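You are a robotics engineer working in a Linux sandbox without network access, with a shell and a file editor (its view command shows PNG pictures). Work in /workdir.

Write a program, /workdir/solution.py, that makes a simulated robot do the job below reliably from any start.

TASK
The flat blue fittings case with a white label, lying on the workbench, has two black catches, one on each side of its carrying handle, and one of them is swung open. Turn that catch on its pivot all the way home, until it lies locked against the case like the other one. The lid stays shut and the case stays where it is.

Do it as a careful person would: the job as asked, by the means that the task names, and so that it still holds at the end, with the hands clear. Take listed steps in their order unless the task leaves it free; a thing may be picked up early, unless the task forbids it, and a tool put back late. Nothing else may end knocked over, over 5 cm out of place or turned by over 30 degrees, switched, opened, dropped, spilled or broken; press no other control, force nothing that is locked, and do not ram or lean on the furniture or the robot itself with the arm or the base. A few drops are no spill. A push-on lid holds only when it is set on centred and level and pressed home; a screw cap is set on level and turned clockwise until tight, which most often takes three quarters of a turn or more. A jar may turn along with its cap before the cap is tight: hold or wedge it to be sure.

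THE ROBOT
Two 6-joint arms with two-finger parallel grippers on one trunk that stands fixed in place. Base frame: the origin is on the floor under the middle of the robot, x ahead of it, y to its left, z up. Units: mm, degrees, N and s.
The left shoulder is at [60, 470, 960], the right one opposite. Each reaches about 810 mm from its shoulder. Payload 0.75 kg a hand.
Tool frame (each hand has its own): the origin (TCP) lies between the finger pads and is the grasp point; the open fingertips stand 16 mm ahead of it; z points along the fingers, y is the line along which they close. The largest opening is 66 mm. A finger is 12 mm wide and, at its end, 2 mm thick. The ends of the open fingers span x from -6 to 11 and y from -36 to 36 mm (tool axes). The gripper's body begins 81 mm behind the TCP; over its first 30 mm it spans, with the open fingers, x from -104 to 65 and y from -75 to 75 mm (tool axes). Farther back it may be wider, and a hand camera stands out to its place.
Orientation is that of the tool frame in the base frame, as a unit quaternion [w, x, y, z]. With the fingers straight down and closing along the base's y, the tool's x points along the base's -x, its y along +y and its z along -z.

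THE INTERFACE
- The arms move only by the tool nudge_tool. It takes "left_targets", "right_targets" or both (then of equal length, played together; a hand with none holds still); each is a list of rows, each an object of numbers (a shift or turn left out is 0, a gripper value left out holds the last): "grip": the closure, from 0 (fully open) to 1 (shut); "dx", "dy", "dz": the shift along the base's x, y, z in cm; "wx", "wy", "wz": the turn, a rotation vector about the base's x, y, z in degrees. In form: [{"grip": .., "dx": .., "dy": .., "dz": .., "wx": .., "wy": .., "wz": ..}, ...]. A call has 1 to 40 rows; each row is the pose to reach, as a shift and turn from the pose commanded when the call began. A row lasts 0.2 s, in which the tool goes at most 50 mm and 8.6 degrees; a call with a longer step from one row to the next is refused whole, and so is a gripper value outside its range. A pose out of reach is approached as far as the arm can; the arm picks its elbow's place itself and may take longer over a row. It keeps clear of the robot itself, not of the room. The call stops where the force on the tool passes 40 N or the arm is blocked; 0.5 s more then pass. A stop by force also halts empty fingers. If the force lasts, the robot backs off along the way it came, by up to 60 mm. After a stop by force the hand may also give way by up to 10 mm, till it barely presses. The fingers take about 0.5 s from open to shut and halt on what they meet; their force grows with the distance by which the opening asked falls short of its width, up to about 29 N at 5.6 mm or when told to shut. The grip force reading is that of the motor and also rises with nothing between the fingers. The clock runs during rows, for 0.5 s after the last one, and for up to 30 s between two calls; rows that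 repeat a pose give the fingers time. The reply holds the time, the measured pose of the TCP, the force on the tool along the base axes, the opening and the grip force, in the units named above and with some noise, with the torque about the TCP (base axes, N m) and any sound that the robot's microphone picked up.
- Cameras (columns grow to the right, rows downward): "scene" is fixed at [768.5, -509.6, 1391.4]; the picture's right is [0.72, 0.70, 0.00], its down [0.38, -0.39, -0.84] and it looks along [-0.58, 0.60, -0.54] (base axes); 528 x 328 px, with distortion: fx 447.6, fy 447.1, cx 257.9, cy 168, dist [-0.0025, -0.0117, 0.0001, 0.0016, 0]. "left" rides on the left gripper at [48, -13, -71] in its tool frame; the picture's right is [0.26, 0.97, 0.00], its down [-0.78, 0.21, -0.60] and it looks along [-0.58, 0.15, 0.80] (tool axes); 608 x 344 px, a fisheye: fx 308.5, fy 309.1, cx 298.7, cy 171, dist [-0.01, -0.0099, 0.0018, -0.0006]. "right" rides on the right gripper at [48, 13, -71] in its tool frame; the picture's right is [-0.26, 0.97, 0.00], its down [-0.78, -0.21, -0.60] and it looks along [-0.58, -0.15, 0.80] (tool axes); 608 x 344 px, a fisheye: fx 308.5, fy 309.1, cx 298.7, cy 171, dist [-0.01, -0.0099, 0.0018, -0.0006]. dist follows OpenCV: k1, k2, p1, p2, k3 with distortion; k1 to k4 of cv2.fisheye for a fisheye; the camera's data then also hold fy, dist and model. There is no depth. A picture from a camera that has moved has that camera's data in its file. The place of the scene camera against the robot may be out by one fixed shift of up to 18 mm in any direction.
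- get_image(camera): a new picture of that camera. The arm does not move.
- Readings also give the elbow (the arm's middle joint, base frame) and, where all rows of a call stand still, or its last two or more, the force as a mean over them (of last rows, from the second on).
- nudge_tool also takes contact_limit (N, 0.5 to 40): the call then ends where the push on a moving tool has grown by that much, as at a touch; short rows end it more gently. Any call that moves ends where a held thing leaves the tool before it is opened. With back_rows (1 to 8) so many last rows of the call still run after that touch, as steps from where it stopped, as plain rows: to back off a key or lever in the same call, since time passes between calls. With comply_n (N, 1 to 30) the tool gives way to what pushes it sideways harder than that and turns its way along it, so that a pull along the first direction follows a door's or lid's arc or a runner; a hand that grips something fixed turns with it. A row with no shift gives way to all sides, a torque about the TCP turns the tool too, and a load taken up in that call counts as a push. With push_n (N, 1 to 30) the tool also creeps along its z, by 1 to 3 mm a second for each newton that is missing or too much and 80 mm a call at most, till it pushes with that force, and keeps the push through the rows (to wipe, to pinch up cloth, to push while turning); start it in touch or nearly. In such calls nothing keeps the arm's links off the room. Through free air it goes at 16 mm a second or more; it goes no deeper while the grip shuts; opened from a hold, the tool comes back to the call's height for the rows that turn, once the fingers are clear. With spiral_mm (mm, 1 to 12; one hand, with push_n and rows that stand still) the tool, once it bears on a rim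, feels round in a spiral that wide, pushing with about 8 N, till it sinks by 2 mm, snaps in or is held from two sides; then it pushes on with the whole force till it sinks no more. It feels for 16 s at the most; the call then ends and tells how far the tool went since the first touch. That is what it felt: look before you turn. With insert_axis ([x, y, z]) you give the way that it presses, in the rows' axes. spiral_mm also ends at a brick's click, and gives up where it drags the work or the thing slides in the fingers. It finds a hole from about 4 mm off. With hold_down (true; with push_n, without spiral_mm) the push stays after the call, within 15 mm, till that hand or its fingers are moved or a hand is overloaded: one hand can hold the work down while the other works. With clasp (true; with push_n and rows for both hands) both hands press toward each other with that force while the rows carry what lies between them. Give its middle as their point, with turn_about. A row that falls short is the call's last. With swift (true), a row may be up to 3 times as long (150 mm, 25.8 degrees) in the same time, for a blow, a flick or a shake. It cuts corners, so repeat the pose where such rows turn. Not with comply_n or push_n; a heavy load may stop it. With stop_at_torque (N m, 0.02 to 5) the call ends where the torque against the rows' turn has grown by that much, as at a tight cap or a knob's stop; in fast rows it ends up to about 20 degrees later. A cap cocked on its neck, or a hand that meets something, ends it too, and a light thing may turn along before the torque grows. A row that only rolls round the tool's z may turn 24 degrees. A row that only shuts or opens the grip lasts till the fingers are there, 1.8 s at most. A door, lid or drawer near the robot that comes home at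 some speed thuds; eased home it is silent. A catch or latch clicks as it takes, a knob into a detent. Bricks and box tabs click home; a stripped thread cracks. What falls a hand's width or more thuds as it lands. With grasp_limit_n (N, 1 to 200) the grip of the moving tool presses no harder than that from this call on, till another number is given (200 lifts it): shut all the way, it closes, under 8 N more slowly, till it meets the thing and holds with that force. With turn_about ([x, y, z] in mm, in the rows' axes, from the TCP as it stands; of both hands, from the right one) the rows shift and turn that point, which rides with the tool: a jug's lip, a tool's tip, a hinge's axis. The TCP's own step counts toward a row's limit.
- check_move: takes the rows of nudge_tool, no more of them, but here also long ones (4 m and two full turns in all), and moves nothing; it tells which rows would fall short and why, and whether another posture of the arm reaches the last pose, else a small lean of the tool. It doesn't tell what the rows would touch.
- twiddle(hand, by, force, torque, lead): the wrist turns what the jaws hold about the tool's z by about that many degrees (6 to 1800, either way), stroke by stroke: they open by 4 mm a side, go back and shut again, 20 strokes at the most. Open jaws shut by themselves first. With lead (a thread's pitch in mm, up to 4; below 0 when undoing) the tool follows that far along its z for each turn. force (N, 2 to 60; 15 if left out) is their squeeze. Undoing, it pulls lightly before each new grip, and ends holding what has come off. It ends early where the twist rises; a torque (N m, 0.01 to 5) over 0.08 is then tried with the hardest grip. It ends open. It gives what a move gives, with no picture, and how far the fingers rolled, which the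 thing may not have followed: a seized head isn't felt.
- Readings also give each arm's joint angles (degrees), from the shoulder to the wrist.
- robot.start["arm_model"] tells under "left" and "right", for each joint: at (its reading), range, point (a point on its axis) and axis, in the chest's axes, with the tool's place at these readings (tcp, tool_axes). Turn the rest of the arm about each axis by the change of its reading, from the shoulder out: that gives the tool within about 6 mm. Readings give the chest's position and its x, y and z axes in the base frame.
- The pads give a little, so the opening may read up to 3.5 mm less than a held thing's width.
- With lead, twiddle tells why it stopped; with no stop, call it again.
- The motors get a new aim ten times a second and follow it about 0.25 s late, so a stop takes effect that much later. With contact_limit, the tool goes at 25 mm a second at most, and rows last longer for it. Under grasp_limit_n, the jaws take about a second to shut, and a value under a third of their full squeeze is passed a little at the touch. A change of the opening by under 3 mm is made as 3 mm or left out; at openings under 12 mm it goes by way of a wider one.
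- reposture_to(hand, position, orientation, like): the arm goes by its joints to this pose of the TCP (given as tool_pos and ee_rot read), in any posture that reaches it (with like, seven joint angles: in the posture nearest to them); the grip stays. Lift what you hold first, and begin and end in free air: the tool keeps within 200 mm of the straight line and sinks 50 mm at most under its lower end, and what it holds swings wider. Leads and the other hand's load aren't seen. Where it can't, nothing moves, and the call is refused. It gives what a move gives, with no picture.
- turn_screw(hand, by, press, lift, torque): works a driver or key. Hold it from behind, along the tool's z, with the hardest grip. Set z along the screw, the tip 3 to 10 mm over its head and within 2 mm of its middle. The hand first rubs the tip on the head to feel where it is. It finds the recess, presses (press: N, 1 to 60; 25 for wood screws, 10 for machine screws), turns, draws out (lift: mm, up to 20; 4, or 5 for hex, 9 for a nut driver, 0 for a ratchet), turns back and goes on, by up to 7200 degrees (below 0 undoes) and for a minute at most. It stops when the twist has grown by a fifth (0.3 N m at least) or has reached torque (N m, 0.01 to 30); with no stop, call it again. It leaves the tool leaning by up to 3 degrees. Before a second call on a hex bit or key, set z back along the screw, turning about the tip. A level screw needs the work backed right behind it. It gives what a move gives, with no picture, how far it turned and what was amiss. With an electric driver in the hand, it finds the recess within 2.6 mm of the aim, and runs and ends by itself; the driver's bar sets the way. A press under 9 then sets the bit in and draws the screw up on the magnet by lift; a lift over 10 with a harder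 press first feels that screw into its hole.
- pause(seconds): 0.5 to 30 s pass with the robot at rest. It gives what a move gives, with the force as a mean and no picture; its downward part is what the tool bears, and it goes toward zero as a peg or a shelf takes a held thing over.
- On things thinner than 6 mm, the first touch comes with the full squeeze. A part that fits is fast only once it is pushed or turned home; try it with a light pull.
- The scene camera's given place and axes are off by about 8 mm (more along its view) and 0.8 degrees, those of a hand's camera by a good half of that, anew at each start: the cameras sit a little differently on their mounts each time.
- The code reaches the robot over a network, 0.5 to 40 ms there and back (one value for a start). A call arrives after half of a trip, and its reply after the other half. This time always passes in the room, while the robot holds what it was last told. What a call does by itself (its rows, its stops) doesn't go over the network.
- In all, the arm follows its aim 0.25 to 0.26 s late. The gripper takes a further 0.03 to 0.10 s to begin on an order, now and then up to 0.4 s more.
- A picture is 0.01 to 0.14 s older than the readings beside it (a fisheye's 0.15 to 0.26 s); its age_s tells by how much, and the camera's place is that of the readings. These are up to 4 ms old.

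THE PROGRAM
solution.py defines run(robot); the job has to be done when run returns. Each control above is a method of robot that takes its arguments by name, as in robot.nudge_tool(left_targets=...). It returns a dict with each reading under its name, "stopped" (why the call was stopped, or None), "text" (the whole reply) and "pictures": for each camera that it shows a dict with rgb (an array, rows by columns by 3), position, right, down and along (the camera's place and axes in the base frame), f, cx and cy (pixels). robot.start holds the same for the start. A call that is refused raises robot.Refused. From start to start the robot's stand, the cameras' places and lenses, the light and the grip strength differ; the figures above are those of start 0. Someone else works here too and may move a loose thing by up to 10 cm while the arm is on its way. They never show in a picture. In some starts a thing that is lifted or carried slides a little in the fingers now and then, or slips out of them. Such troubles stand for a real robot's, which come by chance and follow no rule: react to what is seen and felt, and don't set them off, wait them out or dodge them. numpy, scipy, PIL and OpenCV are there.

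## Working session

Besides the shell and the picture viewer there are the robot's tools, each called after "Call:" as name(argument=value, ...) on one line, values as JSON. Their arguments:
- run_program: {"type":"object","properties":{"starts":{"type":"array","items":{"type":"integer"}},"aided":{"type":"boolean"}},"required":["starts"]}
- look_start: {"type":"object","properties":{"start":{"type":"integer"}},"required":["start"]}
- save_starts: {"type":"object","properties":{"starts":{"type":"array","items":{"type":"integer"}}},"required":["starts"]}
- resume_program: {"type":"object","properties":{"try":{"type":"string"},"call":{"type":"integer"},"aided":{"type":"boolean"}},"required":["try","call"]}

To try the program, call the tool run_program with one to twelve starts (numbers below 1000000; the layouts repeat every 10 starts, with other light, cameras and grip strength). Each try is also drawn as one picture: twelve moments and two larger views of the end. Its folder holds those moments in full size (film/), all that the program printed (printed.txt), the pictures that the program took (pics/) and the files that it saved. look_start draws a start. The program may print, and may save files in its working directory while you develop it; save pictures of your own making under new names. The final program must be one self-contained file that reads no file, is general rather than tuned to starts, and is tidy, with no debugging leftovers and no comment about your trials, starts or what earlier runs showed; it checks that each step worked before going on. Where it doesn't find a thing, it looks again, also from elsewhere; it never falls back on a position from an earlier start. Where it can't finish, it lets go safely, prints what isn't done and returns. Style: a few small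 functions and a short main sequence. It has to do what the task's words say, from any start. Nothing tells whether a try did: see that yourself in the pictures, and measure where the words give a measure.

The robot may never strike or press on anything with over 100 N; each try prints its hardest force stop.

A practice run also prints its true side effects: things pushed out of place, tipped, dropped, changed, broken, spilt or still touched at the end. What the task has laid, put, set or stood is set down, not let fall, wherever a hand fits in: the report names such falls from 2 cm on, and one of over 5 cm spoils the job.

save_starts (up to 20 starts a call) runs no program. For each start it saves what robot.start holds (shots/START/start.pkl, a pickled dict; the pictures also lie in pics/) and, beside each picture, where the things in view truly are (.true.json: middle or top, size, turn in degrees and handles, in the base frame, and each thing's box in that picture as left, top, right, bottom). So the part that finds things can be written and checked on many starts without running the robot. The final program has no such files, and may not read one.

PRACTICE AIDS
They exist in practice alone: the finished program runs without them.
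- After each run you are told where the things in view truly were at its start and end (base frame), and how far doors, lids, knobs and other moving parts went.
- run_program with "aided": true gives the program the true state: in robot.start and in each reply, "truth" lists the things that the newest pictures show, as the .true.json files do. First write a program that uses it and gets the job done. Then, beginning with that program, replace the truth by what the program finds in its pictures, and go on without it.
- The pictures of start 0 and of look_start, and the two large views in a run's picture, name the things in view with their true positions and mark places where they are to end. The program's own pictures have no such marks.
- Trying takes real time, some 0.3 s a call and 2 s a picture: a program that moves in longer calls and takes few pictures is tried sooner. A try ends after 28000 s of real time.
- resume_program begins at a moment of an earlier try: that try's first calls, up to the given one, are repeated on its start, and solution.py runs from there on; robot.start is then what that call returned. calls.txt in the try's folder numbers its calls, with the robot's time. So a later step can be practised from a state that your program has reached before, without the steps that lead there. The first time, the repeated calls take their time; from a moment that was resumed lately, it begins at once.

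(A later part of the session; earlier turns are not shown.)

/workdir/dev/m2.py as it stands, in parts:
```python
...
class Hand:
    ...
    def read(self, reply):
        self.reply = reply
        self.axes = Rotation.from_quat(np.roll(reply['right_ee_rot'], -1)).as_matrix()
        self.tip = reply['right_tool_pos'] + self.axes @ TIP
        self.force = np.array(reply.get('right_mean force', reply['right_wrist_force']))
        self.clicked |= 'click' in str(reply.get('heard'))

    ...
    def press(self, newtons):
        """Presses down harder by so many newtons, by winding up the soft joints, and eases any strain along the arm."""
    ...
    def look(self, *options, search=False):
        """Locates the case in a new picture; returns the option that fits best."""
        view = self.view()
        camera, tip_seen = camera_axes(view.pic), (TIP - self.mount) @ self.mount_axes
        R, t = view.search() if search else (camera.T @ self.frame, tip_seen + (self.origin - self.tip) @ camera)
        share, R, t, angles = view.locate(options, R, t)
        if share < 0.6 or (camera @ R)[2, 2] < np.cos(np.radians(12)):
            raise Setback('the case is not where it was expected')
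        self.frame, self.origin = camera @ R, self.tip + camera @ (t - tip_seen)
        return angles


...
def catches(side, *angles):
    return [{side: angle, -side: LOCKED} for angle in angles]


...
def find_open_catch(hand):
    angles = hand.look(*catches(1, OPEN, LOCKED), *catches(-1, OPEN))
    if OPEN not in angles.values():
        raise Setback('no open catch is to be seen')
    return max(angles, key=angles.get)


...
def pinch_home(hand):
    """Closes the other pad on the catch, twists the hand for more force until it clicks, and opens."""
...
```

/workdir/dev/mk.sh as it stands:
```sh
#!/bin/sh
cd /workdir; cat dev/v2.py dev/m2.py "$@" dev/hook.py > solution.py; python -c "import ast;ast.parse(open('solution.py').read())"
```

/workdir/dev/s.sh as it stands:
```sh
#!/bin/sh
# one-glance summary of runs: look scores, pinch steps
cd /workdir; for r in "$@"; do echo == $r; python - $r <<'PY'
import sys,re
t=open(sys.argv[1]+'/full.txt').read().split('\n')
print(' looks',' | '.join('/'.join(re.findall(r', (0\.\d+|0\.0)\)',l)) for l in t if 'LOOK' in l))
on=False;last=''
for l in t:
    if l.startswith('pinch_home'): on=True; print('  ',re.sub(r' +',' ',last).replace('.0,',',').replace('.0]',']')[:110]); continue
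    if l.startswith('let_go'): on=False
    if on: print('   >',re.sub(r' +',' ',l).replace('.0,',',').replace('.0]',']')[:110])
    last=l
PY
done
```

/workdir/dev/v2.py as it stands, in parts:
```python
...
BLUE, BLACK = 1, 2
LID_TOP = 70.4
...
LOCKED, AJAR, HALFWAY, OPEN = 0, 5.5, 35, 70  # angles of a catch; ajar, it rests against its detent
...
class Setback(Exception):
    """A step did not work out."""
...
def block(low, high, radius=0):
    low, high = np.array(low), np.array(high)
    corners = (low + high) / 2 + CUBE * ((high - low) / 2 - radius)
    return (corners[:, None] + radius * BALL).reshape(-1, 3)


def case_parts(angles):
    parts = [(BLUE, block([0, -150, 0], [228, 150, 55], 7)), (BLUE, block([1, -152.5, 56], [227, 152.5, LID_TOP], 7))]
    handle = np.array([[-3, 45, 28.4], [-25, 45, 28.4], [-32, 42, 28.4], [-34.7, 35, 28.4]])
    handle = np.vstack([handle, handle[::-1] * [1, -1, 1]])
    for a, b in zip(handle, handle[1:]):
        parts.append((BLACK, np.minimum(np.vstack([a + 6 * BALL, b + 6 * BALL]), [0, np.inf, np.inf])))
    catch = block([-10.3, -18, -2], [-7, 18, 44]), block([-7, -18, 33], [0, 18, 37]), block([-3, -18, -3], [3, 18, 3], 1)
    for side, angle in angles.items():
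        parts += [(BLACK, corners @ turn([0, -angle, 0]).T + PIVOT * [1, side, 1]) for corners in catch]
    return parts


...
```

Call:
run_program(starts=[13,18,20,22,23,25,26,27], aided=true)

```text
start 13: the program ran to its end; ended at 45 s after 36 calls; force stops 0; side effects: none; picture: runs/026_start13/film.png
truly, at the start (base frame, mm): copper fittings case left catch middle [521.0, -100.0, 890.0], turned to 70.0 degrees (shut 0.0, open 70.0); copper fittings case right catch middle [538.0, -300.0, 913.0], turned to 0.0 degrees (shut 0.0, open 70.0); aluminium foot block middle [600.0, 130.0, 870.0], turned -87.0 degrees; copper fittings case lid middle [658.0, -200.0, 923.0], turned to -0.0 degrees (shut 0.0, open 110.0); aluminium foot block middle [600.0, 250.0, 870.0], turned -89.0 degrees; fittings case middle [638.0, -200.0, 887.0], turned -90.0 degrees
truly, at the end (base frame, mm): copper fittings case left catch middle [541.0, -98.0, 913.0], turned to 0.0 degrees (shut 0.0, open 70.0); copper fittings case right catch middle [539.0, -298.0, 913.0], turned to 0.0 degrees (shut 0.0, open 70.0); copper fittings case lid middle [660.0, -199.0, 923.0], turned to -0.0 degrees (shut 0.0, open 110.0); fittings case middle [639.0, -199.0, 887.0], turned -90.0 degrees; aluminium foot block middle [600.0, 130.0, 870.0], turned -87.0 degrees; second clamp jaw middle [641.0, -437.0, 871.0], turned to -0.0 degrees (shut 0.0, open 36.0); spring clamp middle [823.0, -70.0, 870.0], turned -85.0 degrees; spring clamp middle [649.0, -466.0, 870.0], turned 2.0 degrees; first clamp jaw middle [852.0, -60.0, 871.0], turned to -0.0 degrees (shut 0.0, open 36.0); aluminium foot block middle [600.0, 250.0, 870.0], turned -89.0 degrees; third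 clamp jaw middle [653.0, -529.0, 871.0], turned to -0.0 degrees (shut 0.0, open 36.0)
truly, parts that move: copper fittings case left catch turns from 0 (shut) to 70 (open) degrees: 70 at the start, -0 to 70 on the way, 0 at the end; copper fittings case right catch turns from 0 (shut) to 70 (open) degrees: 0 at the start, 0 to 0 on the way, 0 at the end; copper fittings case lid turns from 0 (shut) to 110 (open) degrees: -0 at the start, -0 to -0 on the way, -0 at the end; second clamp jaw turns from 0 (shut) to 36 (open) degrees: -0 at the start, -0 to -0 on the way, -0 at the end; first clamp jaw turns from 0 (shut) to 36 (open) degrees: -0 at the start, -0 to -0 on the way, -0 at the end; second top drawer slides from 0 (shut) to 315 (open) mm: 0 at the start, 0 to 0 on the way, 0 at the end; vacuum pump switch turns from 0 (shut) to 44 (open) degrees: -0 at the start, -0 to -0 on the way, -0 at the end; third clamp jaw turns from 0 (shut) to 36 (open) degrees: -0 at the start, -0 to -0 on the way, -0 at the end
The catch is locked.

start 18: the program ran to its end; ended at 46 s after 37 calls; force stops 0; side effects: none; picture: runs/026_start18/film.png
truly, at the start (base frame, mm): copper fittings case left catch middle [521.0, -50.0, 890.0], turned to 70.0 degrees (shut 0.0, open 70.0); copper fittings case right catch middle [538.0, -250.0, 913.0], turned to 0.0 degrees (shut 0.0, open 70.0); aluminium foot block middle [600.0, 180.0, 870.0], turned -87.0 degrees; copper fittings case lid middle [658.0, -150.0, 923.0], turned to -0.0 degrees (shut 0.0, open 110.0); aluminium foot block middle [600.0, 300.0, 870.0], turned -89.0 degrees; fittings case middle [638.0, -150.0, 887.0], turned -90.0 degrees
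truly, at the end (base frame, mm): copper fittings case left catch middle [541.0, -48.0, 913.0], turned to 0.0 degrees (shut 0.0, open 70.0); copper fittings case lid middle [660.0, -149.0, 923.0], turned to -0.0 degrees (shut 0.0, open 110.0); fittings case middle [640.0, -149.0, 887.0], turned -91.0 degrees; aluminium foot block middle [600.0, 180.0, 870.0], turned -87.0 degrees; spring clamp middle [823.0, -20.0, 870.0], turned -85.0 degrees; first clamp jaw middle [852.0, -10.0, 871.0], turned to -0.0 degrees (shut 0.0, open 36.0); aluminium foot block middle [600.0, 300.0, 870.0], turned -89.0 degrees
truly, parts that move: copper fittings case left catch turns from 0 (shut) to 70 (open) degrees: 70 at the start, -0 to 70 on the way, 0 at the end; copper fittings case right catch turns from 0 (shut) to 70 (open) degrees: 0 at the start, 0 to 0 on the way, 0 at the end; copper fittings case lid turns from 0 (shut) to 110 (open) degrees: -0 at the start, -0 to -0 on the way, -0 at the end; second clamp jaw turns from 0 (shut) to 36 (open) degrees: -0 at the start, -0 to -0 on the way, -0 at the end; third clamp jaw turns from 0 (shut) to 36 (open) degrees: -0 at the start, -0 to -0 on the way, -0 at the end; first clamp jaw turns from 0 (shut) to 36 (open) degrees: -0 at the start, -0 to -0 on the way, -0 at the end; second top drawer slides from 0 (shut) to 315 (open) mm: 0 at the start, 0 to 0 on the way, 0 at the end; vacuum pump switch turns from 0 (shut) to 44 (open) degrees: -0 at the start, -0 to -0 on the way, -0 at the end
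The catch is locked.

start 20: the program ran to its end; ended at 48 s after 36 calls; force stops 0; side effects: none; picture: runs/026_start20/film.png
truly, at the start (base frame, mm): copper fittings case left catch middle [521.0, -100.0, 890.0], turned to 70.0 degrees (shut 0.0, open 70.0); copper fittings case right catch middle [538.0, -300.0, 913.0], turned to 0.0 degrees (shut 0.0, open 70.0); copper fittings case lid middle [658.0, -200.0, 923.0], turned to -0.0 degrees (shut 0.0, open 110.0); fittings case middle [637.0, -200.0, 887.0], turned -90.0 degrees; aluminium foot block middle [600.0, 130.0, 870.0], turned -87.0 degrees; second clamp jaw middle [641.0, -437.0, 871.0], turned to -0.0 degrees (shut 0.0, open 36.0); aluminium foot block middle [600.0, 250.0, 870.0], turned -89.0 degrees; spring clamp middle [649.0, -466.0, 870.0], turned 2.0 degrees
truly, at the end (base frame, mm): copper fittings case left catch middle [542.0, -97.0, 913.0], turned to 0.0 degrees (shut 0.0, open 70.0); copper fittings case right catch middle [540.0, -297.0, 913.0], turned to 0.0 degrees (shut 0.0, open 70.0); copper fittings case lid middle [661.0, -198.0, 923.0], turned to -0.0 degrees (shut 0.0, open 110.0); fittings case middle [640.0, -198.0, 887.0], turned -91.0 degrees; aluminium foot block middle [600.0, 130.0, 870.0], turned -87.0 degrees; spring clamp middle [823.0, -70.0, 870.0], turned -85.0 degrees; first clamp jaw middle [852.0, -61.0, 871.0], turned to -0.0 degrees (shut 0.0, open 36.0); aluminium foot block middle [600.0, 250.0, 870.0], turned -89.0 degrees
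truly, parts that move: copper fittings case left catch turns from 0 (shut) to 70 (open) degrees: 70 at the start, -0 to 70 on the way, 0 at the end; copper fittings case right catch turns from 0 (shut) to 70 (open) degrees: 0 at the start, 0 to 0 on the way, 0 at the end; copper fittings case lid turns from 0 (shut) to 110 (open) degrees: -0 at the start, -0 to -0 on the way, -0 at the end; second clamp jaw turns from 0 (shut) to 36 (open) degrees: -0 at the start, -0 to -0 on the way, -0 at the end; first clamp jaw turns from 0 (shut) to 36 (open) degrees: -0 at the start, -0 to -0 on the way, -0 at the end; second top drawer slides from 0 (shut) to 315 (open) mm: 0 at the start, 0 to 0 on the way, 0 at the end; third clamp jaw turns from 0 (shut) to 36 (open) degrees: -0 at the start, -0 to -0 on the way, -0 at the end; vacuum pump switch turns from 0 (shut) to 44 (open) degrees: -0 at the start, -0 to -0 on the way, -0 at the end
The catch is locked.

start 22: the program ran to its end; ended at 47 s after 37 calls; force stops 0; side effects: none; picture: runs/026_start22/film.png
truly, at the start (base frame, mm): copper fittings case left catch middle [521.0, -50.0, 890.0], turned to 70.0 degrees (shut 0.0, open 70.0); copper fittings case right catch middle [538.0, -250.0, 913.0], turned to 0.0 degrees (shut 0.0, open 70.0); copper fittings case lid middle [658.0, -150.0, 923.0], turned to -0.0 degrees (shut 0.0, open 110.0); fittings case middle [637.0, -150.0, 887.0], turned -90.0 degrees; second clamp jaw middle [641.0, -387.0, 871.0], turned to -0.0 degrees (shut 0.0, open 36.0); aluminium foot block middle [600.0, 180.0, 870.0], turned -87.0 degrees; spring clamp middle [649.0, -416.0, 870.0], turned 2.0 degrees; aluminium foot block middle [600.0, 300.0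, 870.0], turned -89.0 degrees; third clamp jaw middle [653.0, -480.0, 871.0], turned to -0.0 degrees (shut 0.0, open 36.0)
truly, at the end (base frame, mm): copper fittings case left catch middle [536.0, -51.0, 913.0], turned to 0.0 degrees (shut 0.0, open 70.0); copper fittings case right catch middle [537.0, -251.0, 913.0], turned to 0.0 degrees (shut 0.0, open 70.0); copper fittings case lid middle [657.0, -151.0, 923.0], turned to -0.0 degrees (shut 0.0, open 110.0); fittings case middle [636.0, -151.0, 887.0], turned -90.0 degrees; aluminium foot block middle [600.0, 180.0, 870.0], turned -87.0 degrees; spring clamp middle [823.0, -20.0, 870.0], turned -85.0 degrees; first clamp jaw middle [852.0, -11.0, 871.0], turned to -0.0 degrees (shut 0.0, open 36.0); aluminium foot block middle [600.0, 300.0, 870.0], turned -89.0 degrees
truly, parts that move: copper fittings case left catch turns from 0 (shut) to 70 (open) degrees: 70 at the start, -0 to 70 on the way, 0 at the end; copper fittings case right catch turns from 0 (shut) to 70 (open) degrees: 0 at the start, 0 to 0 on the way, 0 at the end; copper fittings case lid turns from 0 (shut) to 110 (open) degrees: -0 at the start, -0 to -0 on the way, -0 at the end; second clamp jaw turns from 0 (shut) to 36 (open) degrees: -0 at the start, -0 to -0 on the way, -0 at the end; third clamp jaw turns from 0 (shut) to 36 (open) degrees: -0 at the start, -0 to -0 on the way, -0 at the end; first clamp jaw turns from 0 (shut) to 36 (open) degrees: -0 at the start, -0 to -0 on the way, -0 at the end; second top drawer slides from 0 (shut) to 315 (open) mm: 0 at the start, 0 to 0 on the way, 0 at the end; vacuum pump switch turns from 0 (shut) to 44 (open) degrees: -0 at the start, -0 to -0 on the way, -0 at the end
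The catch is locked.

start 23: the program ran to its end; ended at 45 s after 36 calls; force stops 0; side effects: none; picture: runs/026_start23/film.png
truly, at the start (base frame, mm): copper fittings case left catch middle [521.0, -100.0, 890.0], turned to 70.0 degrees (shut 0.0, open 70.0); copper fittings case right catch middle [538.0, -300.0, 913.0], turned to 0.0 degrees (shut 0.0, open 70.0); aluminium foot block middle [600.0, 130.0, 870.0], turned -87.0 degrees; copper fittings case lid middle [658.0, -200.0, 923.0], turned to -0.0 degrees (shut 0.0, open 110.0); aluminium foot block middle [600.0, 250.0, 870.0], turned -89.0 degrees; fittings case middle [638.0, -200.0, 887.0], turned -90.0 degrees
truly, at the end (base frame, mm): copper fittings case left catch middle [540.0, -98.0, 913.0], turned to 0.0 degrees (shut 0.0, open 70.0); copper fittings case right catch middle [539.0, -298.0, 913.0], turned to 0.0 degrees (shut 0.0, open 70.0); copper fittings case lid middle [660.0, -199.0, 923.0], turned to -0.0 degrees (shut 0.0, open 110.0); fittings case middle [639.0, -199.0, 887.0], turned -90.0 degrees; aluminium foot block middle [600.0, 130.0, 870.0], turned -87.0 degrees; second clamp jaw middle [641.0, -437.0, 871.0], turned to -0.0 degrees (shut 0.0, open 36.0); spring clamp middle [823.0, -70.0, 870.0], turned -85.0 degrees; spring clamp middle [649.0, -466.0, 870.0], turned 2.0 degrees; first clamp jaw middle [852.0, -60.0, 871.0], turned to -0.0 degrees (shut 0.0, open 36.0); aluminium foot block middle [600.0, 250.0, 870.0], turned -89.0 degrees; third clamp jaw middle [653.0, -529.0, 871.0], turned to -0.0 degrees (shut 0.0, open 36.0)
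truly, parts that move: copper fittings case left catch turns from 0 (shut) to 70 (open) degrees: 70 at the start, -0 to 70 on the way, 0 at the end; copper fittings case right catch turns from 0 (shut) to 70 (open) degrees: 0 at the start, 0 to 0 on the way, 0 at the end; copper fittings case lid turns from 0 (shut) to 110 (open) degrees: -0 at the start, -0 to -0 on the way, -0 at the end; second clamp jaw turns from 0 (shut) to 36 (open) degrees: -0 at the start, -0 to -0 on the way, -0 at the end; first clamp jaw turns from 0 (shut) to 36 (open) degrees: -0 at the start, -0 to -0 on the way, -0 at the end; second top drawer slides from 0 (shut) to 315 (open) mm: 0 at the start, 0 to 0 on the way, 0 at the end; vacuum pump switch turns from 0 (shut) to 44 (open) degrees: -0 at the start, -0 to -0 on the way, -0 at the end; third clamp jaw turns from 0 (shut) to 36 (open) degrees: -0 at the start, -0 to -0 on the way, -0 at the end
The catch is locked.

start 25: the program ran to its end; ended at 48 s after 38 calls; force stops 0; side effects: none; picture: runs/026_start25/film.png
truly, at the start (base frame, mm): copper fittings case left catch middle [521.0, -50.0, 890.0], turned to 70.0 degrees (shut 0.0, open 70.0); copper fittings case right catch middle [538.0, -250.0, 913.0], turned to 0.0 degrees (shut 0.0, open 70.0); aluminium foot block middle [600.0, 180.0, 870.0], turned -87.0 degrees; copper fittings case lid middle [658.0, -150.0, 923.0], turned to -0.0 degrees (shut 0.0, open 110.0); fittings case middle [637.0, -150.0, 887.0], turned -90.0 degrees; aluminium foot block middle [600.0, 300.0, 870.0], turned -89.0 degrees
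truly, at the end (base frame, mm): copper fittings case left catch middle [538.0, -50.0, 913.0], turned to 0.0 degrees (shut 0.0, open 70.0); copper fittings case right catch middle [538.0, -250.0, 913.0], turned to 0.0 degrees (shut 0.0, open 70.0); copper fittings case lid middle [658.0, -150.0, 923.0], turned to -0.0 degrees (shut 0.0, open 110.0); fittings case middle [637.0, -150.0, 887.0], turned -90.0 degrees; aluminium foot block middle [600.0, 180.0, 870.0], turned -87.0 degrees; second clamp jaw middle [641.0, -387.0, 871.0], turned to -0.0 degrees (shut 0.0, open 36.0); spring clamp middle [649.0, -416.0, 870.0], turned 2.0 degrees; spring clamp middle [823.0, -20.0, 870.0], turned -85.0 degrees; first clamp jaw middle [852.0, -11.0, 871.0], turned to -0.0 degrees (shut 0.0, open 36.0); aluminium foot block middle [600.0, 300.0, 870.0], turned -89.0 degrees; third clamp jaw middle [653.0, -480.0, 871.0], turned to -0.0 degrees (shut 0.0, open 36.0)
truly, parts that move: copper fittings case left catch turns from 0 (shut) to 70 (open) degrees: 70 at the start, -0 to 70 on the way, 0 at the end; copper fittings case right catch turns from 0 (shut) to 70 (open) degrees: 0 at the start, 0 to 0 on the way, 0 at the end; copper fittings case lid turns from 0 (shut) to 110 (open) degrees: -0 at the start, -0 to -0 on the way, -0 at the end; second clamp jaw turns from 0 (shut) to 36 (open) degrees: -0 at the start, -0 to -0 on the way, -0 at the end; first clamp jaw turns from 0 (shut) to 36 (open) degrees: -0 at the start, -0 to -0 on the way, -0 at the end; second top drawer slides from 0 (shut) to 315 (open) mm: 0 at the start, 0 to 0 on the way, 0 at the end; vacuum pump switch turns from 0 (shut) to 44 (open) degrees: -0 at the start, -0 to -0 on the way, -0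 at the end; third clamp jaw turns from 0 (shut) to 36 (open) degrees: -0 at the start, -0 to -0 on the way, -0 at the end
The catch is locked.

start 26: the program ran to its end; ended at 46 s after 37 calls; force stops 0; side effects: none; picture: runs/026_start26/film.png
truly, at the start (base frame, mm): copper fittings case left catch middle [521.0, -100.0, 890.0], turned to 70.0 degrees (shut 0.0, open 70.0); copper fittings case right catch middle [538.0, -300.0, 913.0], turned to 0.0 degrees (shut 0.0, open 70.0); aluminium foot block middle [600.0, 130.0, 870.0], turned -87.0 degrees; aluminium foot block middle [600.0, 250.0, 870.0], turned -89.0 degrees; copper fittings case lid middle [658.0, -200.0, 923.0], turned to -0.0 degrees (shut 0.0, open 110.0)
truly, at the end (base frame, mm): copper fittings case left catch middle [538.0, -100.0, 913.0], turned to 0.0 degrees (shut 0.0, open 70.0); copper fittings case right catch middle [538.0, -300.0, 913.0], turned to 0.0 degrees (shut 0.0, open 70.0); copper fittings case lid middle [658.0, -200.0, 923.0], turned to -0.0 degrees (shut 0.0, open 110.0); fittings case middle [638.0, -200.0, 887.0], turned -90.0 degrees; aluminium foot block middle [600.0, 130.0, 870.0], turned -87.0 degrees; spring clamp middle [823.0, -70.0, 870.0], turned -85.0 degrees; first clamp jaw middle [852.0, -60.0, 871.0], turned to -0.0 degrees (shut 0.0, open 36.0); aluminium foot block middle [600.0, 250.0, 870.0], turned -89.0 degrees
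truly, parts that move: copper fittings case left catch turns from 0 (shut) to 70 (open) degrees: 70 at the start, -0 to 70 on the way, 0 at the end; copper fittings case right catch turns from 0 (shut) to 70 (open) degrees: 0 at the start, 0 to 0 on the way, 0 at the end; copper fittings case lid turns from 0 (shut) to 110 (open) degrees: -0 at the start, -0 to -0 on the way, -0 at the end; second clamp jaw turns from 0 (shut) to 36 (open) degrees: -0 at the start, -0 to -0 on the way, -0 at the end; first clamp jaw turns from 0 (shut) to 36 (open) degrees: -0 at the start, -0 to -0 on the way, -0 at the end; second top drawer slides from 0 (shut) to 315 (open) mm: 0 at the start, 0 to 0 on the way, 0 at the end; third clamp jaw turns from 0 (shut) to 36 (open) degrees: -0 at the start, -0 to -0 on the way, -0 at the end; vacuum pump switch turns from 0 (shut) to 44 (open) degrees: -0 at the start, -0 to -0 on the way, -0 at the end
The catch is locked.

start 27: the program ran to its end; ended at 48 s after 38 calls; force stops 0; side effects: none; picture: runs/026_start27/film.png
truly, at the start (base frame, mm): copper fittings case left catch middle [571.0, -50.0, 890.0], turned to 70.0 degrees (shut 0.0, open 70.0); copper fittings case right catch middle [588.0, -250.0, 913.0], turned to 0.0 degrees (shut 0.0, open 70.0); copper fittings case lid middle [708.0, -150.0, 923.0], turned to -0.0 degrees (shut 0.0, open 110.0); aluminium foot block middle [650.0, 180.0, 870.0], turned -87.0 degrees; fittings case middle [687.0, -150.0, 887.0], turned -90.0 degrees
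truly, at the end (base frame, mm): copper fittings case left catch middle [589.0, -49.0, 913.0], turned to 0.0 degrees (shut 0.0, open 70.0); copper fittings case lid middle [709.0, -150.0, 923.0], turned to -0.0 degrees (shut 0.0, open 110.0); fittings case middle [688.0, -149.0, 887.0], turned -90.0 degrees; aluminium foot block middle [650.0, 180.0, 870.0], turned -87.0 degrees; spring clamp middle [873.0, -20.0, 870.0], turned -85.0 degrees; first clamp jaw middle [902.0, -11.0, 871.0], turned to -0.0 degrees (shut 0.0, open 36.0); aluminium foot block middle [650.0, 300.0, 870.0], turned -89.0 degrees
truly, parts that move: copper fittings case left catch turns from 0 (shut) to 70 (open) degrees: 70 at the start, -0 to 70 on the way, 0 at the end; copper fittings case right catch turns from 0 (shut) to 70 (open) degrees: 0 at the start, 0 to 0 on the way, 0 at the end; copper fittings case lid turns from 0 (shut) to 110 (open) degrees: -0 at the start, -0 to -0 on the way, -0 at the end; second clamp jaw turns from 0 (shut) to 36 (open) degrees: -0 at the start, -0 to -0 on the way, -0 at the end; first clamp jaw turns from 0 (shut) to 36 (open) degrees: -0 at the start, -0 to -0 on the way, -0 at the end; second top drawer slides from 0 (shut) to 315 (open) mm: 0 at the start, 0 to 0 on the way, 0 at the end; third clamp jaw turns from 0 (shut) to 36 (open) degrees: -0 at the start, -0 to -0 on the way, -0 at the end; vacuum pump switch turns from 0 (shut) to 44 (open) degrees: -0 at the start, -0 to -0 on the way, -0 at the end
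The catch is locked.
```

```bash
cd /workdir; dev/s.sh runs/026* | sed 's/rtz//; s/ roll [-0-9.]*//; s/ ([^)]*)//' | cut -c1-220
```

```text
== runs/026_start13
 looks 0.85 | 0.81/0.72/0.62 | 0.91/0.8/0.72 | 0.87 | 0.81/0.83/0.7/0.6 | 0.77/0.7 | 0.84/0.74/0.66/0.57 | 0.62/0.76
    30.3 [-2.7 89. 73.1]  [-1 0 20] w 48.6 1.4 tq -0.34 | 5.4 
   >  31.5 [-0.2 86.5 74.6]  [ 5 -4 23] w 31.2 13.1 tq -0.71 | -0.0 click
   >  32.8 [-5.2 90. 72.9]  [-13 3 17] w 48.9 1.3 tq -0.38 | 0.0 
== runs/026_start18
 looks 0.86 | 0.76/0.67/0.6 | 0.89/0.78/0.72 | 0.89 | 0.72/0.82/0.62/0.5 | 0.71/0.58 | 0.75/0.67/0.58/0.53 | 0.55/0.78
    31.7 [-3.8 90.6 71.3]  [-5 1 20] w 48.3 2.5 tq -0.25 | 5.5 
   >  32.9 [-1.4 88.4 73. ]  [-5 -2 23] w 32.4 18.0 tq -0.42 | -0.0 click
   >  34.1 [-5.8 91.4 71.8]  [-6 2 21] w 48.6 0.8 tq -0.22 | 0.0 
== runs/026_start20
 looks 0.74 | 0.77/0.69/0.58 | 0.89/0.77/0.71 | 0.87 | 0.66/0.74/0.59/0.48 | 0.74/0.68 | 0.7/0.66/0.59/0.53 | 0.54/0.67
    30.5 [-1. 91.3 72.6]  [ 9 -1 21] w 48.3 0.2 tq -0.20 | 5.4 
   >  31.8 [ 0.9 88.7 74. ]  [ 0 -2 18] w 32.7 14.7 tq -0.58 | -0.0 click
   >  32.5 [-2.4 92. 72.8]  [-12 2 12] w 48.3 1.9 tq -0.27 | 0.0 
== runs/026_start22
 looks 0.83 | 0.75/0.65/0.55 | 0.84/0.68/0.65 | 0.86 | 0.66/0.75/0.58/0.53 | 0.74/0.71 | 0.75/0.69/0.6/0.53 | 0.52/0.78
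    33.0 [-2.5 89.5 69.5]  [ 1 0 21] w 49.2 4.2 tq -0.51 | 5.4 
   >  33.7 [-1.2 87.8 71.1]  [ 6 -3 26] w 33.8 21.7 tq -0.79 | -0.0 click
   >  34.9 [-5.6 90.3 69.7]  [-2 2 25] w 48.2 1.0 tq -0.38 | 0.0 
== runs/026_start23
 looks 0.8 | 0.8/0.71/0.6 | 0.89/0.78/0.7 | 0.9 | 0.77/0.91/0.67/0.6 | 0.76/0.7 | 0.79/0.7/0.59/0.57 | 0.64/0.83
    30.5 [-2.5 89.9 73.1]  [ 2 0 20] w 48.7 1.8 tq -0.30 | 5.4 
   >  31.8 [ 0.3 87.1 74.7]  [-3 -3 20] w 32.4 12.4 tq -0.53 | -0.0 click
   >  32.5 [-3.9 90.7 73.2]  [-4 2 18] w 48.7 1.4 tq -0.27 | 0.0 
== runs/026_start25
 looks 0.95 | 0.83/0.73/0.63 | 0.82/0.69/0.63 | 0.88 | 0.71/0.85/0.61/0.53 | 0.81/0.58 | 0.8/0.73/0.61/0.56 | 0.61/0.83
    33.0 [-2.5 89.4 70.3]  [ 5 0 22] w 49.0 3.7 tq -0.38 | 5.4 
   >  34.3 [-2.1 87.4 71.9]  [ 0 -1 25] w 32.5 17.7 tq -0.80 | -0.0 click
   >  35.5 [-6.1 90.1 70.4]  [-9 3 24] w 48.0 1.2 tq -0.35 | 0.0 
== runs/026_start26
 looks 0.94 | 0.86/0.75/0.65 | 0.86/0.72/0.68 | 0.88 | 0.7/0.85/0.59/0.53 | 0.81/0.65 | 0.79/0.71/0.59/0.52 | 0.58/0.82
    32.1 [-3.6 88.2 69.9]  [-6 1 20] w 48.5 3.0 tq -0.40 | 5.5 
   >  33.3 [-2.1 86.6 71.4]  [ 6 -2 27] w 32.9 19.3 tq -0.86 | -0.0 click
   >  34.6 [-6. 89.6 70.2]  [-7 2 21] w 48.4 1.6 tq -0.33 | 0.0 
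== runs/026_start27
 looks 0.91 | 0.76/0.66/0.24 | 0.85/0.73/0.68 | 0.85 | 0.6/0.71/0.59/0.49 | 0.76/0.57 | 0.77/0.64/0.54/0.5 | 0.56/0.75
    34.1 [-2.1 89.4 71.7]  [-10 2 20] w 48.6 2.7 tq -0.38 | 5.5 
   >  35.3 [-0.6 87.2 73.2]  [ 5 0 26] w 33.7 17.2 tq -0.94 | -0.0 click
   >  36.1 [-4.5 90.6 71.5]  [ 4 2 27] w 48.6 0.3 tq -0.32 | 0.0 
```

```bash
cd /workdir; sed -i 's/share < 0.6 or/share < 0.55 or/' dev/m2.py; cat dev/v2.py dev/m2.py > solution.py; python -m pyflakes solution.py 2>&1 | head; awk 'length>120{print FILENAME": "FNR": "length}' solution.py; grep -n -i "truth\|pickle\|open(" solution.py; wc -l solution.py; sed -n '1,38p' solution.py; sed -n '/^# ---- The steps/,$p' solution.py
```

```text
python3.13: No module named pyflakes
solution.py: 59: 121
421 solution.py
"""Turns the open catch of the blue fittings case home with the right hand.

The hand's camera finds the case by fitting a model of it to the picture. The shut
fingers swing the catch up from below. The case is too light to push against, so the
last degrees are a pinch: one pad bears down on the lid, the other presses the catch.

Case frame (mm): origin on the bench under the middle of the front face, x into the
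case, y to the left, z up. A catch is named by the sign of its y.
"""
from contextlib import suppress
from itertools import product

import cv2
import numpy as np
from scipy.ndimage import map_coordinates, maximum_filter
from scipy.optimize import least_squares
from scipy.spatial.transform import Rotation

BLUE, BLACK = 1, 2
LID_TOP = 70.4
PIVOT = np.array([-4.0, 100, 30])
LOCKED, AJAR, HALFWAY, OPEN = 0, 5.5, 35, 70  # angles of a catch; ajar, it rests against its detent

TIP = np.array([0, 0, 15.5])  # between the fingertips, in the tool frame
FINGER = np.array([[18.5, 53.4, -29], [9.1, 34.7, 15.9], [9.1, 33, 15.9], [-0.6, 33, 15.3], [-18.8, 37.9, -36]])
KNUCKLE = np.array([[18, 36, -29], [18.5, 54, -29], [26, 36, -43], [26, 62, -43],
                    [22, 38, -62], [22, 70, -62], [-19, 38, -36], [-25, 38, -62]])
STIFFNESS = np.array([170, 200, 1, 230, 25, 70, 15])  # of the joints, N m per radian
PINCH_OPEN, PINCH_SHUT = 1 - 48 / 66, 1 - 27 / 66  # grips; shut, the pad still stays on the lid
LOADS = 21, 23  # N on the lid, press by press; with the joints' friction, more sets off the stop on force
LOOKOUTS = (-190, 5), (-150, 12), (-230, 0), (-100, 12), (-280, 0), (-170, 3)  # y of the hand and its azimuth

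CUBE = np.array(list(product((-1, 1), repeat=3)))
BALL = np.array([v / np.linalg.norm(v) for v in product((-1, 0, 1), repeat=3) if any(v)])


class Setback(Exception):
    """A step did not work out."""
# ---- The steps

def catches(side, *angles):
    return [{side: angle, -side: LOCKED} for angle in angles]


def make_room(robot):
    """Draws the idle left hand out of the right arm's way."""
    if robot.nudge_tool(left_targets=rows_to([-30, 80, 30], [0, 0, 0], 0))['stopped']:
        print('The left hand was stopped short.')


def find_case(hand, y, azimuth):
    """Searches for the case from a lookout, then faces its front."""
    hand.move([340, y, 1100], pointing(azimuth, 82), grip=0)
    hand.look({}, search=True)
    hand.go([-170, 20, 130], pointing(azimuth, 38))


def find_open_catch(hand):
    angles = hand.look(*catches(1, OPEN, LOCKED), *catches(-1, OPEN))
    if OPEN not in angles.values():
        raise Setback('no open catch is to be seen')
    return max(angles, key=angles.get)


def swing_up(hand, side):
    """Slips the shut fingertips under the open catch and lifts it along its arc."""
    pivot = PIVOT * [1, side, 1]
    hand.go(pivot + [-90, -8, 25], pointing(5, 25))
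    angles = hand.look(*catches(side, OPEN, HALFWAY, AJAR))
    if angles[side] == AJAR:
        return
    hand.go(pivot + [-70, -4, 8], pointing(5, 25), grip=1)
    for _ in range(2):
        hand.steer(pivot + [-62, -3, 2])
    hand.look(angles)
    for point in [-50, -1, -4], [-39, 0, -8], [-39, 0, -8]:
        hand.steer(pivot + point)
    for point in [-37, 0, 6], [-30, 0, 20], [-21, 0, 32], [-17, 0, 37]:
        hand.steer(pivot + point, advance=False)


def pinch_pose(side):
    """The fingertips' place and axes with one pad on the lid behind the catch and the other in front of it."""
    axes = pointing(47, 51) @ turn([0, 0, -20])
    pad = np.array([6, -33 * (1 - PINCH_OPEN), 16])
    return [16, side * PIVOT[1] - 25, LID_TOP] - axes @ (pad - TIP), axes


def inspect(hand, side):
    """Returns the angle of the raised catch, seen edge-on from just above it."""
    place, axes = pinch_pose(side)
    hand.go(place + [-70, -60, 55], pointing(15, 45))
    hand.go(place + [-45, -45, 28], axes, grip=PINCH_OPEN)
    if hand.look(*catches(side, LOCKED, AJAR, HALFWAY, OPEN))[side] > AJAR:
        raise Setback('the catch did not swing up')
    hand.go(place + [-12, -12, 14], axes)
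    return hand.look(*catches(side, AJAR, LOCKED))[side]


def bear_on_lid(hand, side, load):
    """Sets one pad on the lid behind the catch and presses it down, so that it grips."""
    place, axes = pinch_pose(side)
    hand.go(place + [1, 1, 3], axes, step=8)
    hand.go(place + [1, 1, -8], axes, step=4)
    for _ in range(8):
        if hand.force[2] < load - 2:
            hand.press(min(4, load - 1 - hand.force[2]))
    if hand.force[2] < load - 6 or np.abs((hand.tip - hand.origin) @ hand.frame - place).max() > 8:
        raise Setback('the finger did not come down on the lid')


def pinch_home(hand):
    """Closes the other pad on the catch, twists the hand for more force until it clicks, and opens."""
    held = hand.aim_axes
    axis = held[:, 2] + [0, 0, -0.8]
    for angle in range(2, 17, 2):
        hand.move(hand.aim, turn(angle * axis / np.linalg.norm(axis)) @ held, grip=PINCH_SHUT, rest=0)
        if hand.clicked:
            break
    hand.move(hand.aim, held, grip=PINCH_OPEN, rest=0)


def let_go(hand):
    """Opens a pinch, then takes the load off the lid and lifts the hand clear."""
    for _ in range(3):
        with suppress(Setback):
            if hand.grip < 1 and hand.reply['right_width'] < 45:
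                hand.move(hand.aim, hand.aim_axes, grip=PINCH_OPEN, rest=0)
            hand.move(hand.tip + [0, 0, 80], hand.axes)
            hand.move(hand.aim + [-40, -20, 20], hand.aim_axes)
            return


def lock(hand, side):
    """Presses the raised catch home and checks that it lies locked."""
    for load in LOADS:
        if inspect(hand, side) == LOCKED and hand.clicked:
            return
        bear_on_lid(hand, side, load)
        pinch_home(hand)
        let_go(hand)
    if inspect(hand, side) != LOCKED:
        raise Setback('the catch did not lock')


def run(robot):
    make_room(robot)
    hand, side = Hand(robot), None
    for lookout in LOOKOUTS:
        try:
            find_case(hand, *lookout)
            side = side or find_open_catch(hand)
            swing_up(hand, side)
            lock(hand, side)
            print('The catch is locked.')
            return
        except (Setback, robot.Refused) as why:
            print('Setback:', why)
        finally:
            let_go(hand)
    print('Not done: the catch is not locked.')
```

```bash
cd /workdir; python - <<'EOF'
m=open('dev/m2.py').read()
m=m.replace('''def find_open_catch(hand):
    angles = hand.look(*catches(1, OPEN, LOCKED), *catches(-1, OPEN))
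    if OPEN not in angles.values():
''','''def find_open_catch(hand, side):
    """Returns the side of the open catch. Once that is known, the catch may be part way home."""
    options = catches(side, OPEN, HALFWAY, AJAR) if side else catches(1, OPEN, LOCKED) + catches(-1, OPEN)
    angles = hand.look(*options)
    if max(angles.values()) == LOCKED:
''').replace("side = side or find_open_catch(hand)","side = find_open_catch(hand, side)")
open('dev/m2.py','w').write(m)
v=open('dev/v2.py').read()
v=v.replace('''    parts = [(BLUE, block([0, -150, 0], [228, 150, 55], 7)), (BLUE, block([1, -152.5, 56], [227, 152.5, LID_TOP], 7))]
''','''    parts = [(BLUE, block([0, -150, 0], [228, 150, 55], 7)),
             (BLUE, block([1, -152.5, 56], [227, 152.5, LID_TOP], 7))]
''')
v=v.replace('''    catch = block([-10.3, -18, -2], [-7, 18, 44]), block([-7, -18, 33], [0, 18, 37]), block([-3, -18, -3], [3, 18, 3], 1)
''','''    catch = (block([-10.3, -18, -2], [-7, 18, 44]), block([-7, -18, 33], [0, 18, 37]),
             block([-3, -18, -3], [3, 18, 3], 1))
''')
open('dev/v2.py','w').write(v)
EOF
cat > dev/e3.py <<'EOF'

_sw, _be, N = swing_up, bear_on_lid, [0, 0]
def swing_up(hand, side):
    N[0] += 1
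    if N[0] == 1: hand.origin = hand.origin + [-20, -90, 0]
    _sw(hand, side)
def bear_on_lid(hand, side, load):
    N[1] += 1
    if N[1] == 1: hand.origin = hand.origin + [-60, -30, 0]
    _be(hand, side, load)
EOF
dev/mk.sh dev/e3.py
```

```text
(no output)
```

Call:
run_program(starts=[28], aided=true)

```text
start 28: the program ran to its end; ended at 90 s after 67 calls; force stops 0; side effects: none; picture: runs/027_start28/film.png
truly, at the start (base frame, mm): copper fittings case left catch middle [521.0, -50.0, 890.0], turned to 70.0 degrees (shut 0.0, open 70.0); copper fittings case right catch middle [538.0, -250.0, 913.0], turned to 0.0 degrees (shut 0.0, open 70.0); aluminium foot block middle [600.0, 180.0, 870.0], turned -87.0 degrees; copper fittings case lid middle [658.0, -150.0, 923.0], turned to -0.0 degrees (shut 0.0, open 110.0); aluminium foot block middle [600.0, 300.0, 870.0], turned -89.0 degrees
truly, at the end (base frame, mm): copper fittings case left catch middle [542.0, -48.0, 913.0], turned to 0.0 degrees (shut 0.0, open 70.0); copper fittings case right catch middle [540.0, -248.0, 913.0], turned to 0.0 degrees (shut 0.0, open 70.0); copper fittings case lid middle [661.0, -149.0, 923.0], turned to -0.0 degrees (shut 0.0, open 110.0); fittings case middle [641.0, -149.0, 887.0], turned -91.0 degrees; aluminium foot block middle [600.0, 180.0, 870.0], turned -87.0 degrees; second clamp jaw middle [641.0, -387.0, 871.0], turned to -0.0 degrees (shut 0.0, open 36.0); spring clamp middle [823.0, -20.0, 870.0], turned -85.0 degrees; spring clamp middle [649.0, -416.0, 870.0], turned 2.0 degrees; first clamp jaw middle [852.0, -10.0, 871.0], turned to -0.0 degrees (shut 0.0, open 36.0); third clamp jaw middle [653.0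, -479.0, 871.0], turned to -0.0 degrees (shut 0.0, open 36.0); aluminium foot block middle [600.0, 300.0, 870.0], turned -89.0 degrees
truly, parts that move: copper fittings case left catch turns from 0 (shut) to 70 (open) degrees: 70 at the start, -0 to 70 on the way, 0 at the end; copper fittings case right catch turns from 0 (shut) to 70 (open) degrees: 0 at the start, 0 to 0 on the way, 0 at the end; copper fittings case lid turns from 0 (shut) to 110 (open) degrees: -0 at the start, -0 to -0 on the way, -0 at the end; second clamp jaw turns from 0 (shut) to 36 (open) degrees: -0 at the start, -0 to -0 on the way, -0 at the end; third clamp jaw turns from 0 (shut) to 36 (open) degrees: -0 at the start, -0 to -0 on the way, -0 at the end; first clamp jaw turns from 0 (shut) to 36 (open) degrees: -0 at the start, -0 to -0 on the way, -0 at the end; second top drawer slides from 0 (shut) to 315 (open) mm: 0 at the start, 0 to 0 on the way, 0 at the end; vacuum pump switch turns from 0 (shut) to 44 (open) degrees: -0 at the start, -0 to -0 on the way, -0 at the end
Setback: the case is not where it was expected
Setback: the finger did not come down on the lid
The catch is locked.
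```

```bash
cd /workdir; awk '/bear_on_lid/{n++; p=(n==1)} /let_go/{p=0} p' runs/027*/full.txt | sed 's/  */ /g' | cut -c1-100; cat dev/v2.py dev/m2.py > solution.py; awk 'length>120' solution.py; md5sum solution.py
```

```text
bear_on_lid
 40.7 [-4.3 89.6 54.1] rtz [20 -2 -3] w 48.4 0.0 tq 0.04 roll 0.6 | 5.5 ([638.0, -150.0], -90.0) 
 42.0 [-5.2 89.4 49.4] rtz [15 0 0] w 48.4 0.1 tq -0.06 roll -0.1 | 5.5 ([638.0, -150.0], -90.0) 
 43.1 [-3.7 90.3 50.7] rtz [8 0 1] w 48.4 0.0 tq -0.06 roll -0.1 | 5.5 ([638.0, -150.0], -90.0) 
 44.5 [-2.7 90.9 51. ] rtz [7 0 4] w 48.4 0.1 tq -0.01 roll 0.0 | 5.5 ([638.0, -150.0], -90.0) 
 45.8 [-2.9 90.7 50.3] rtz [ 0 -1 5] w 48.4 0.0 tq -0.05 roll -0.1 | 5.5 ([638.0, -150.0], -90.0) 
 47.3 [-5.3 89.5 40.6] rtz [1 0 4] w 48.4 0.0 tq 0.02 roll -0.1 | 5.5 ([638.0, -150.0], -90.0) 
 48.8 [-8.4 88.1 30.4] rtz [0 0 4] w 48.4 0.2 tq 0.01 roll -0.1 | 5.5 ([638.0, -150.0], -90.0) 
 50.3 [-11.7 86.2 21.5] rtz [2 0 5] w 48.4 0.1 tq 0.06 roll -0.2 | 5.5 ([638.0, -150.0], -90.0) 
 51.8 [-14.8 84.5 12.2] rtz [-3 0 3] w 48.4 0.2 tq 0.08 roll -0.2 | 5.5 ([638.0, -150.0], -90.0) 
 53.4 [-19.2 83. 1.8] rtz [1 1 4] w 48.4 0.0 tq -0.08 roll 0.3 | 5.5 ([638.0, -150.0], -90.0) 
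053004dd088c73cf496cd6e6df151ed0  solution.py
```

```bash
cd /workdir; python - <<'EOF'
m=open('dev/m2.py').read()
a=m.index("    for _ in range(8):\n        if hand.force[2]"); b=m.index("def pinch_home(")
m=m[:a]+'''    for _ in range(12):
        if np.abs((hand.tip - hand.origin) @ hand.frame - place).max() > 8:
            break
        if hand.force[2] >= load - 2:
            return
        hand.press(min(4, load - 1 - hand.force[2]))
    raise Setback('the finger did not come down on the lid')


'''+m[b:]
open('dev/m2.py','w').write(m)
EOF
cat dev/v2.py dev/m2.py > solution.py; python -c "import solution"; rm -rf __pycache__; md5sum solution.py
```

```text
acfe4ed4bc1729677200e47aefac4632  solution.py
```

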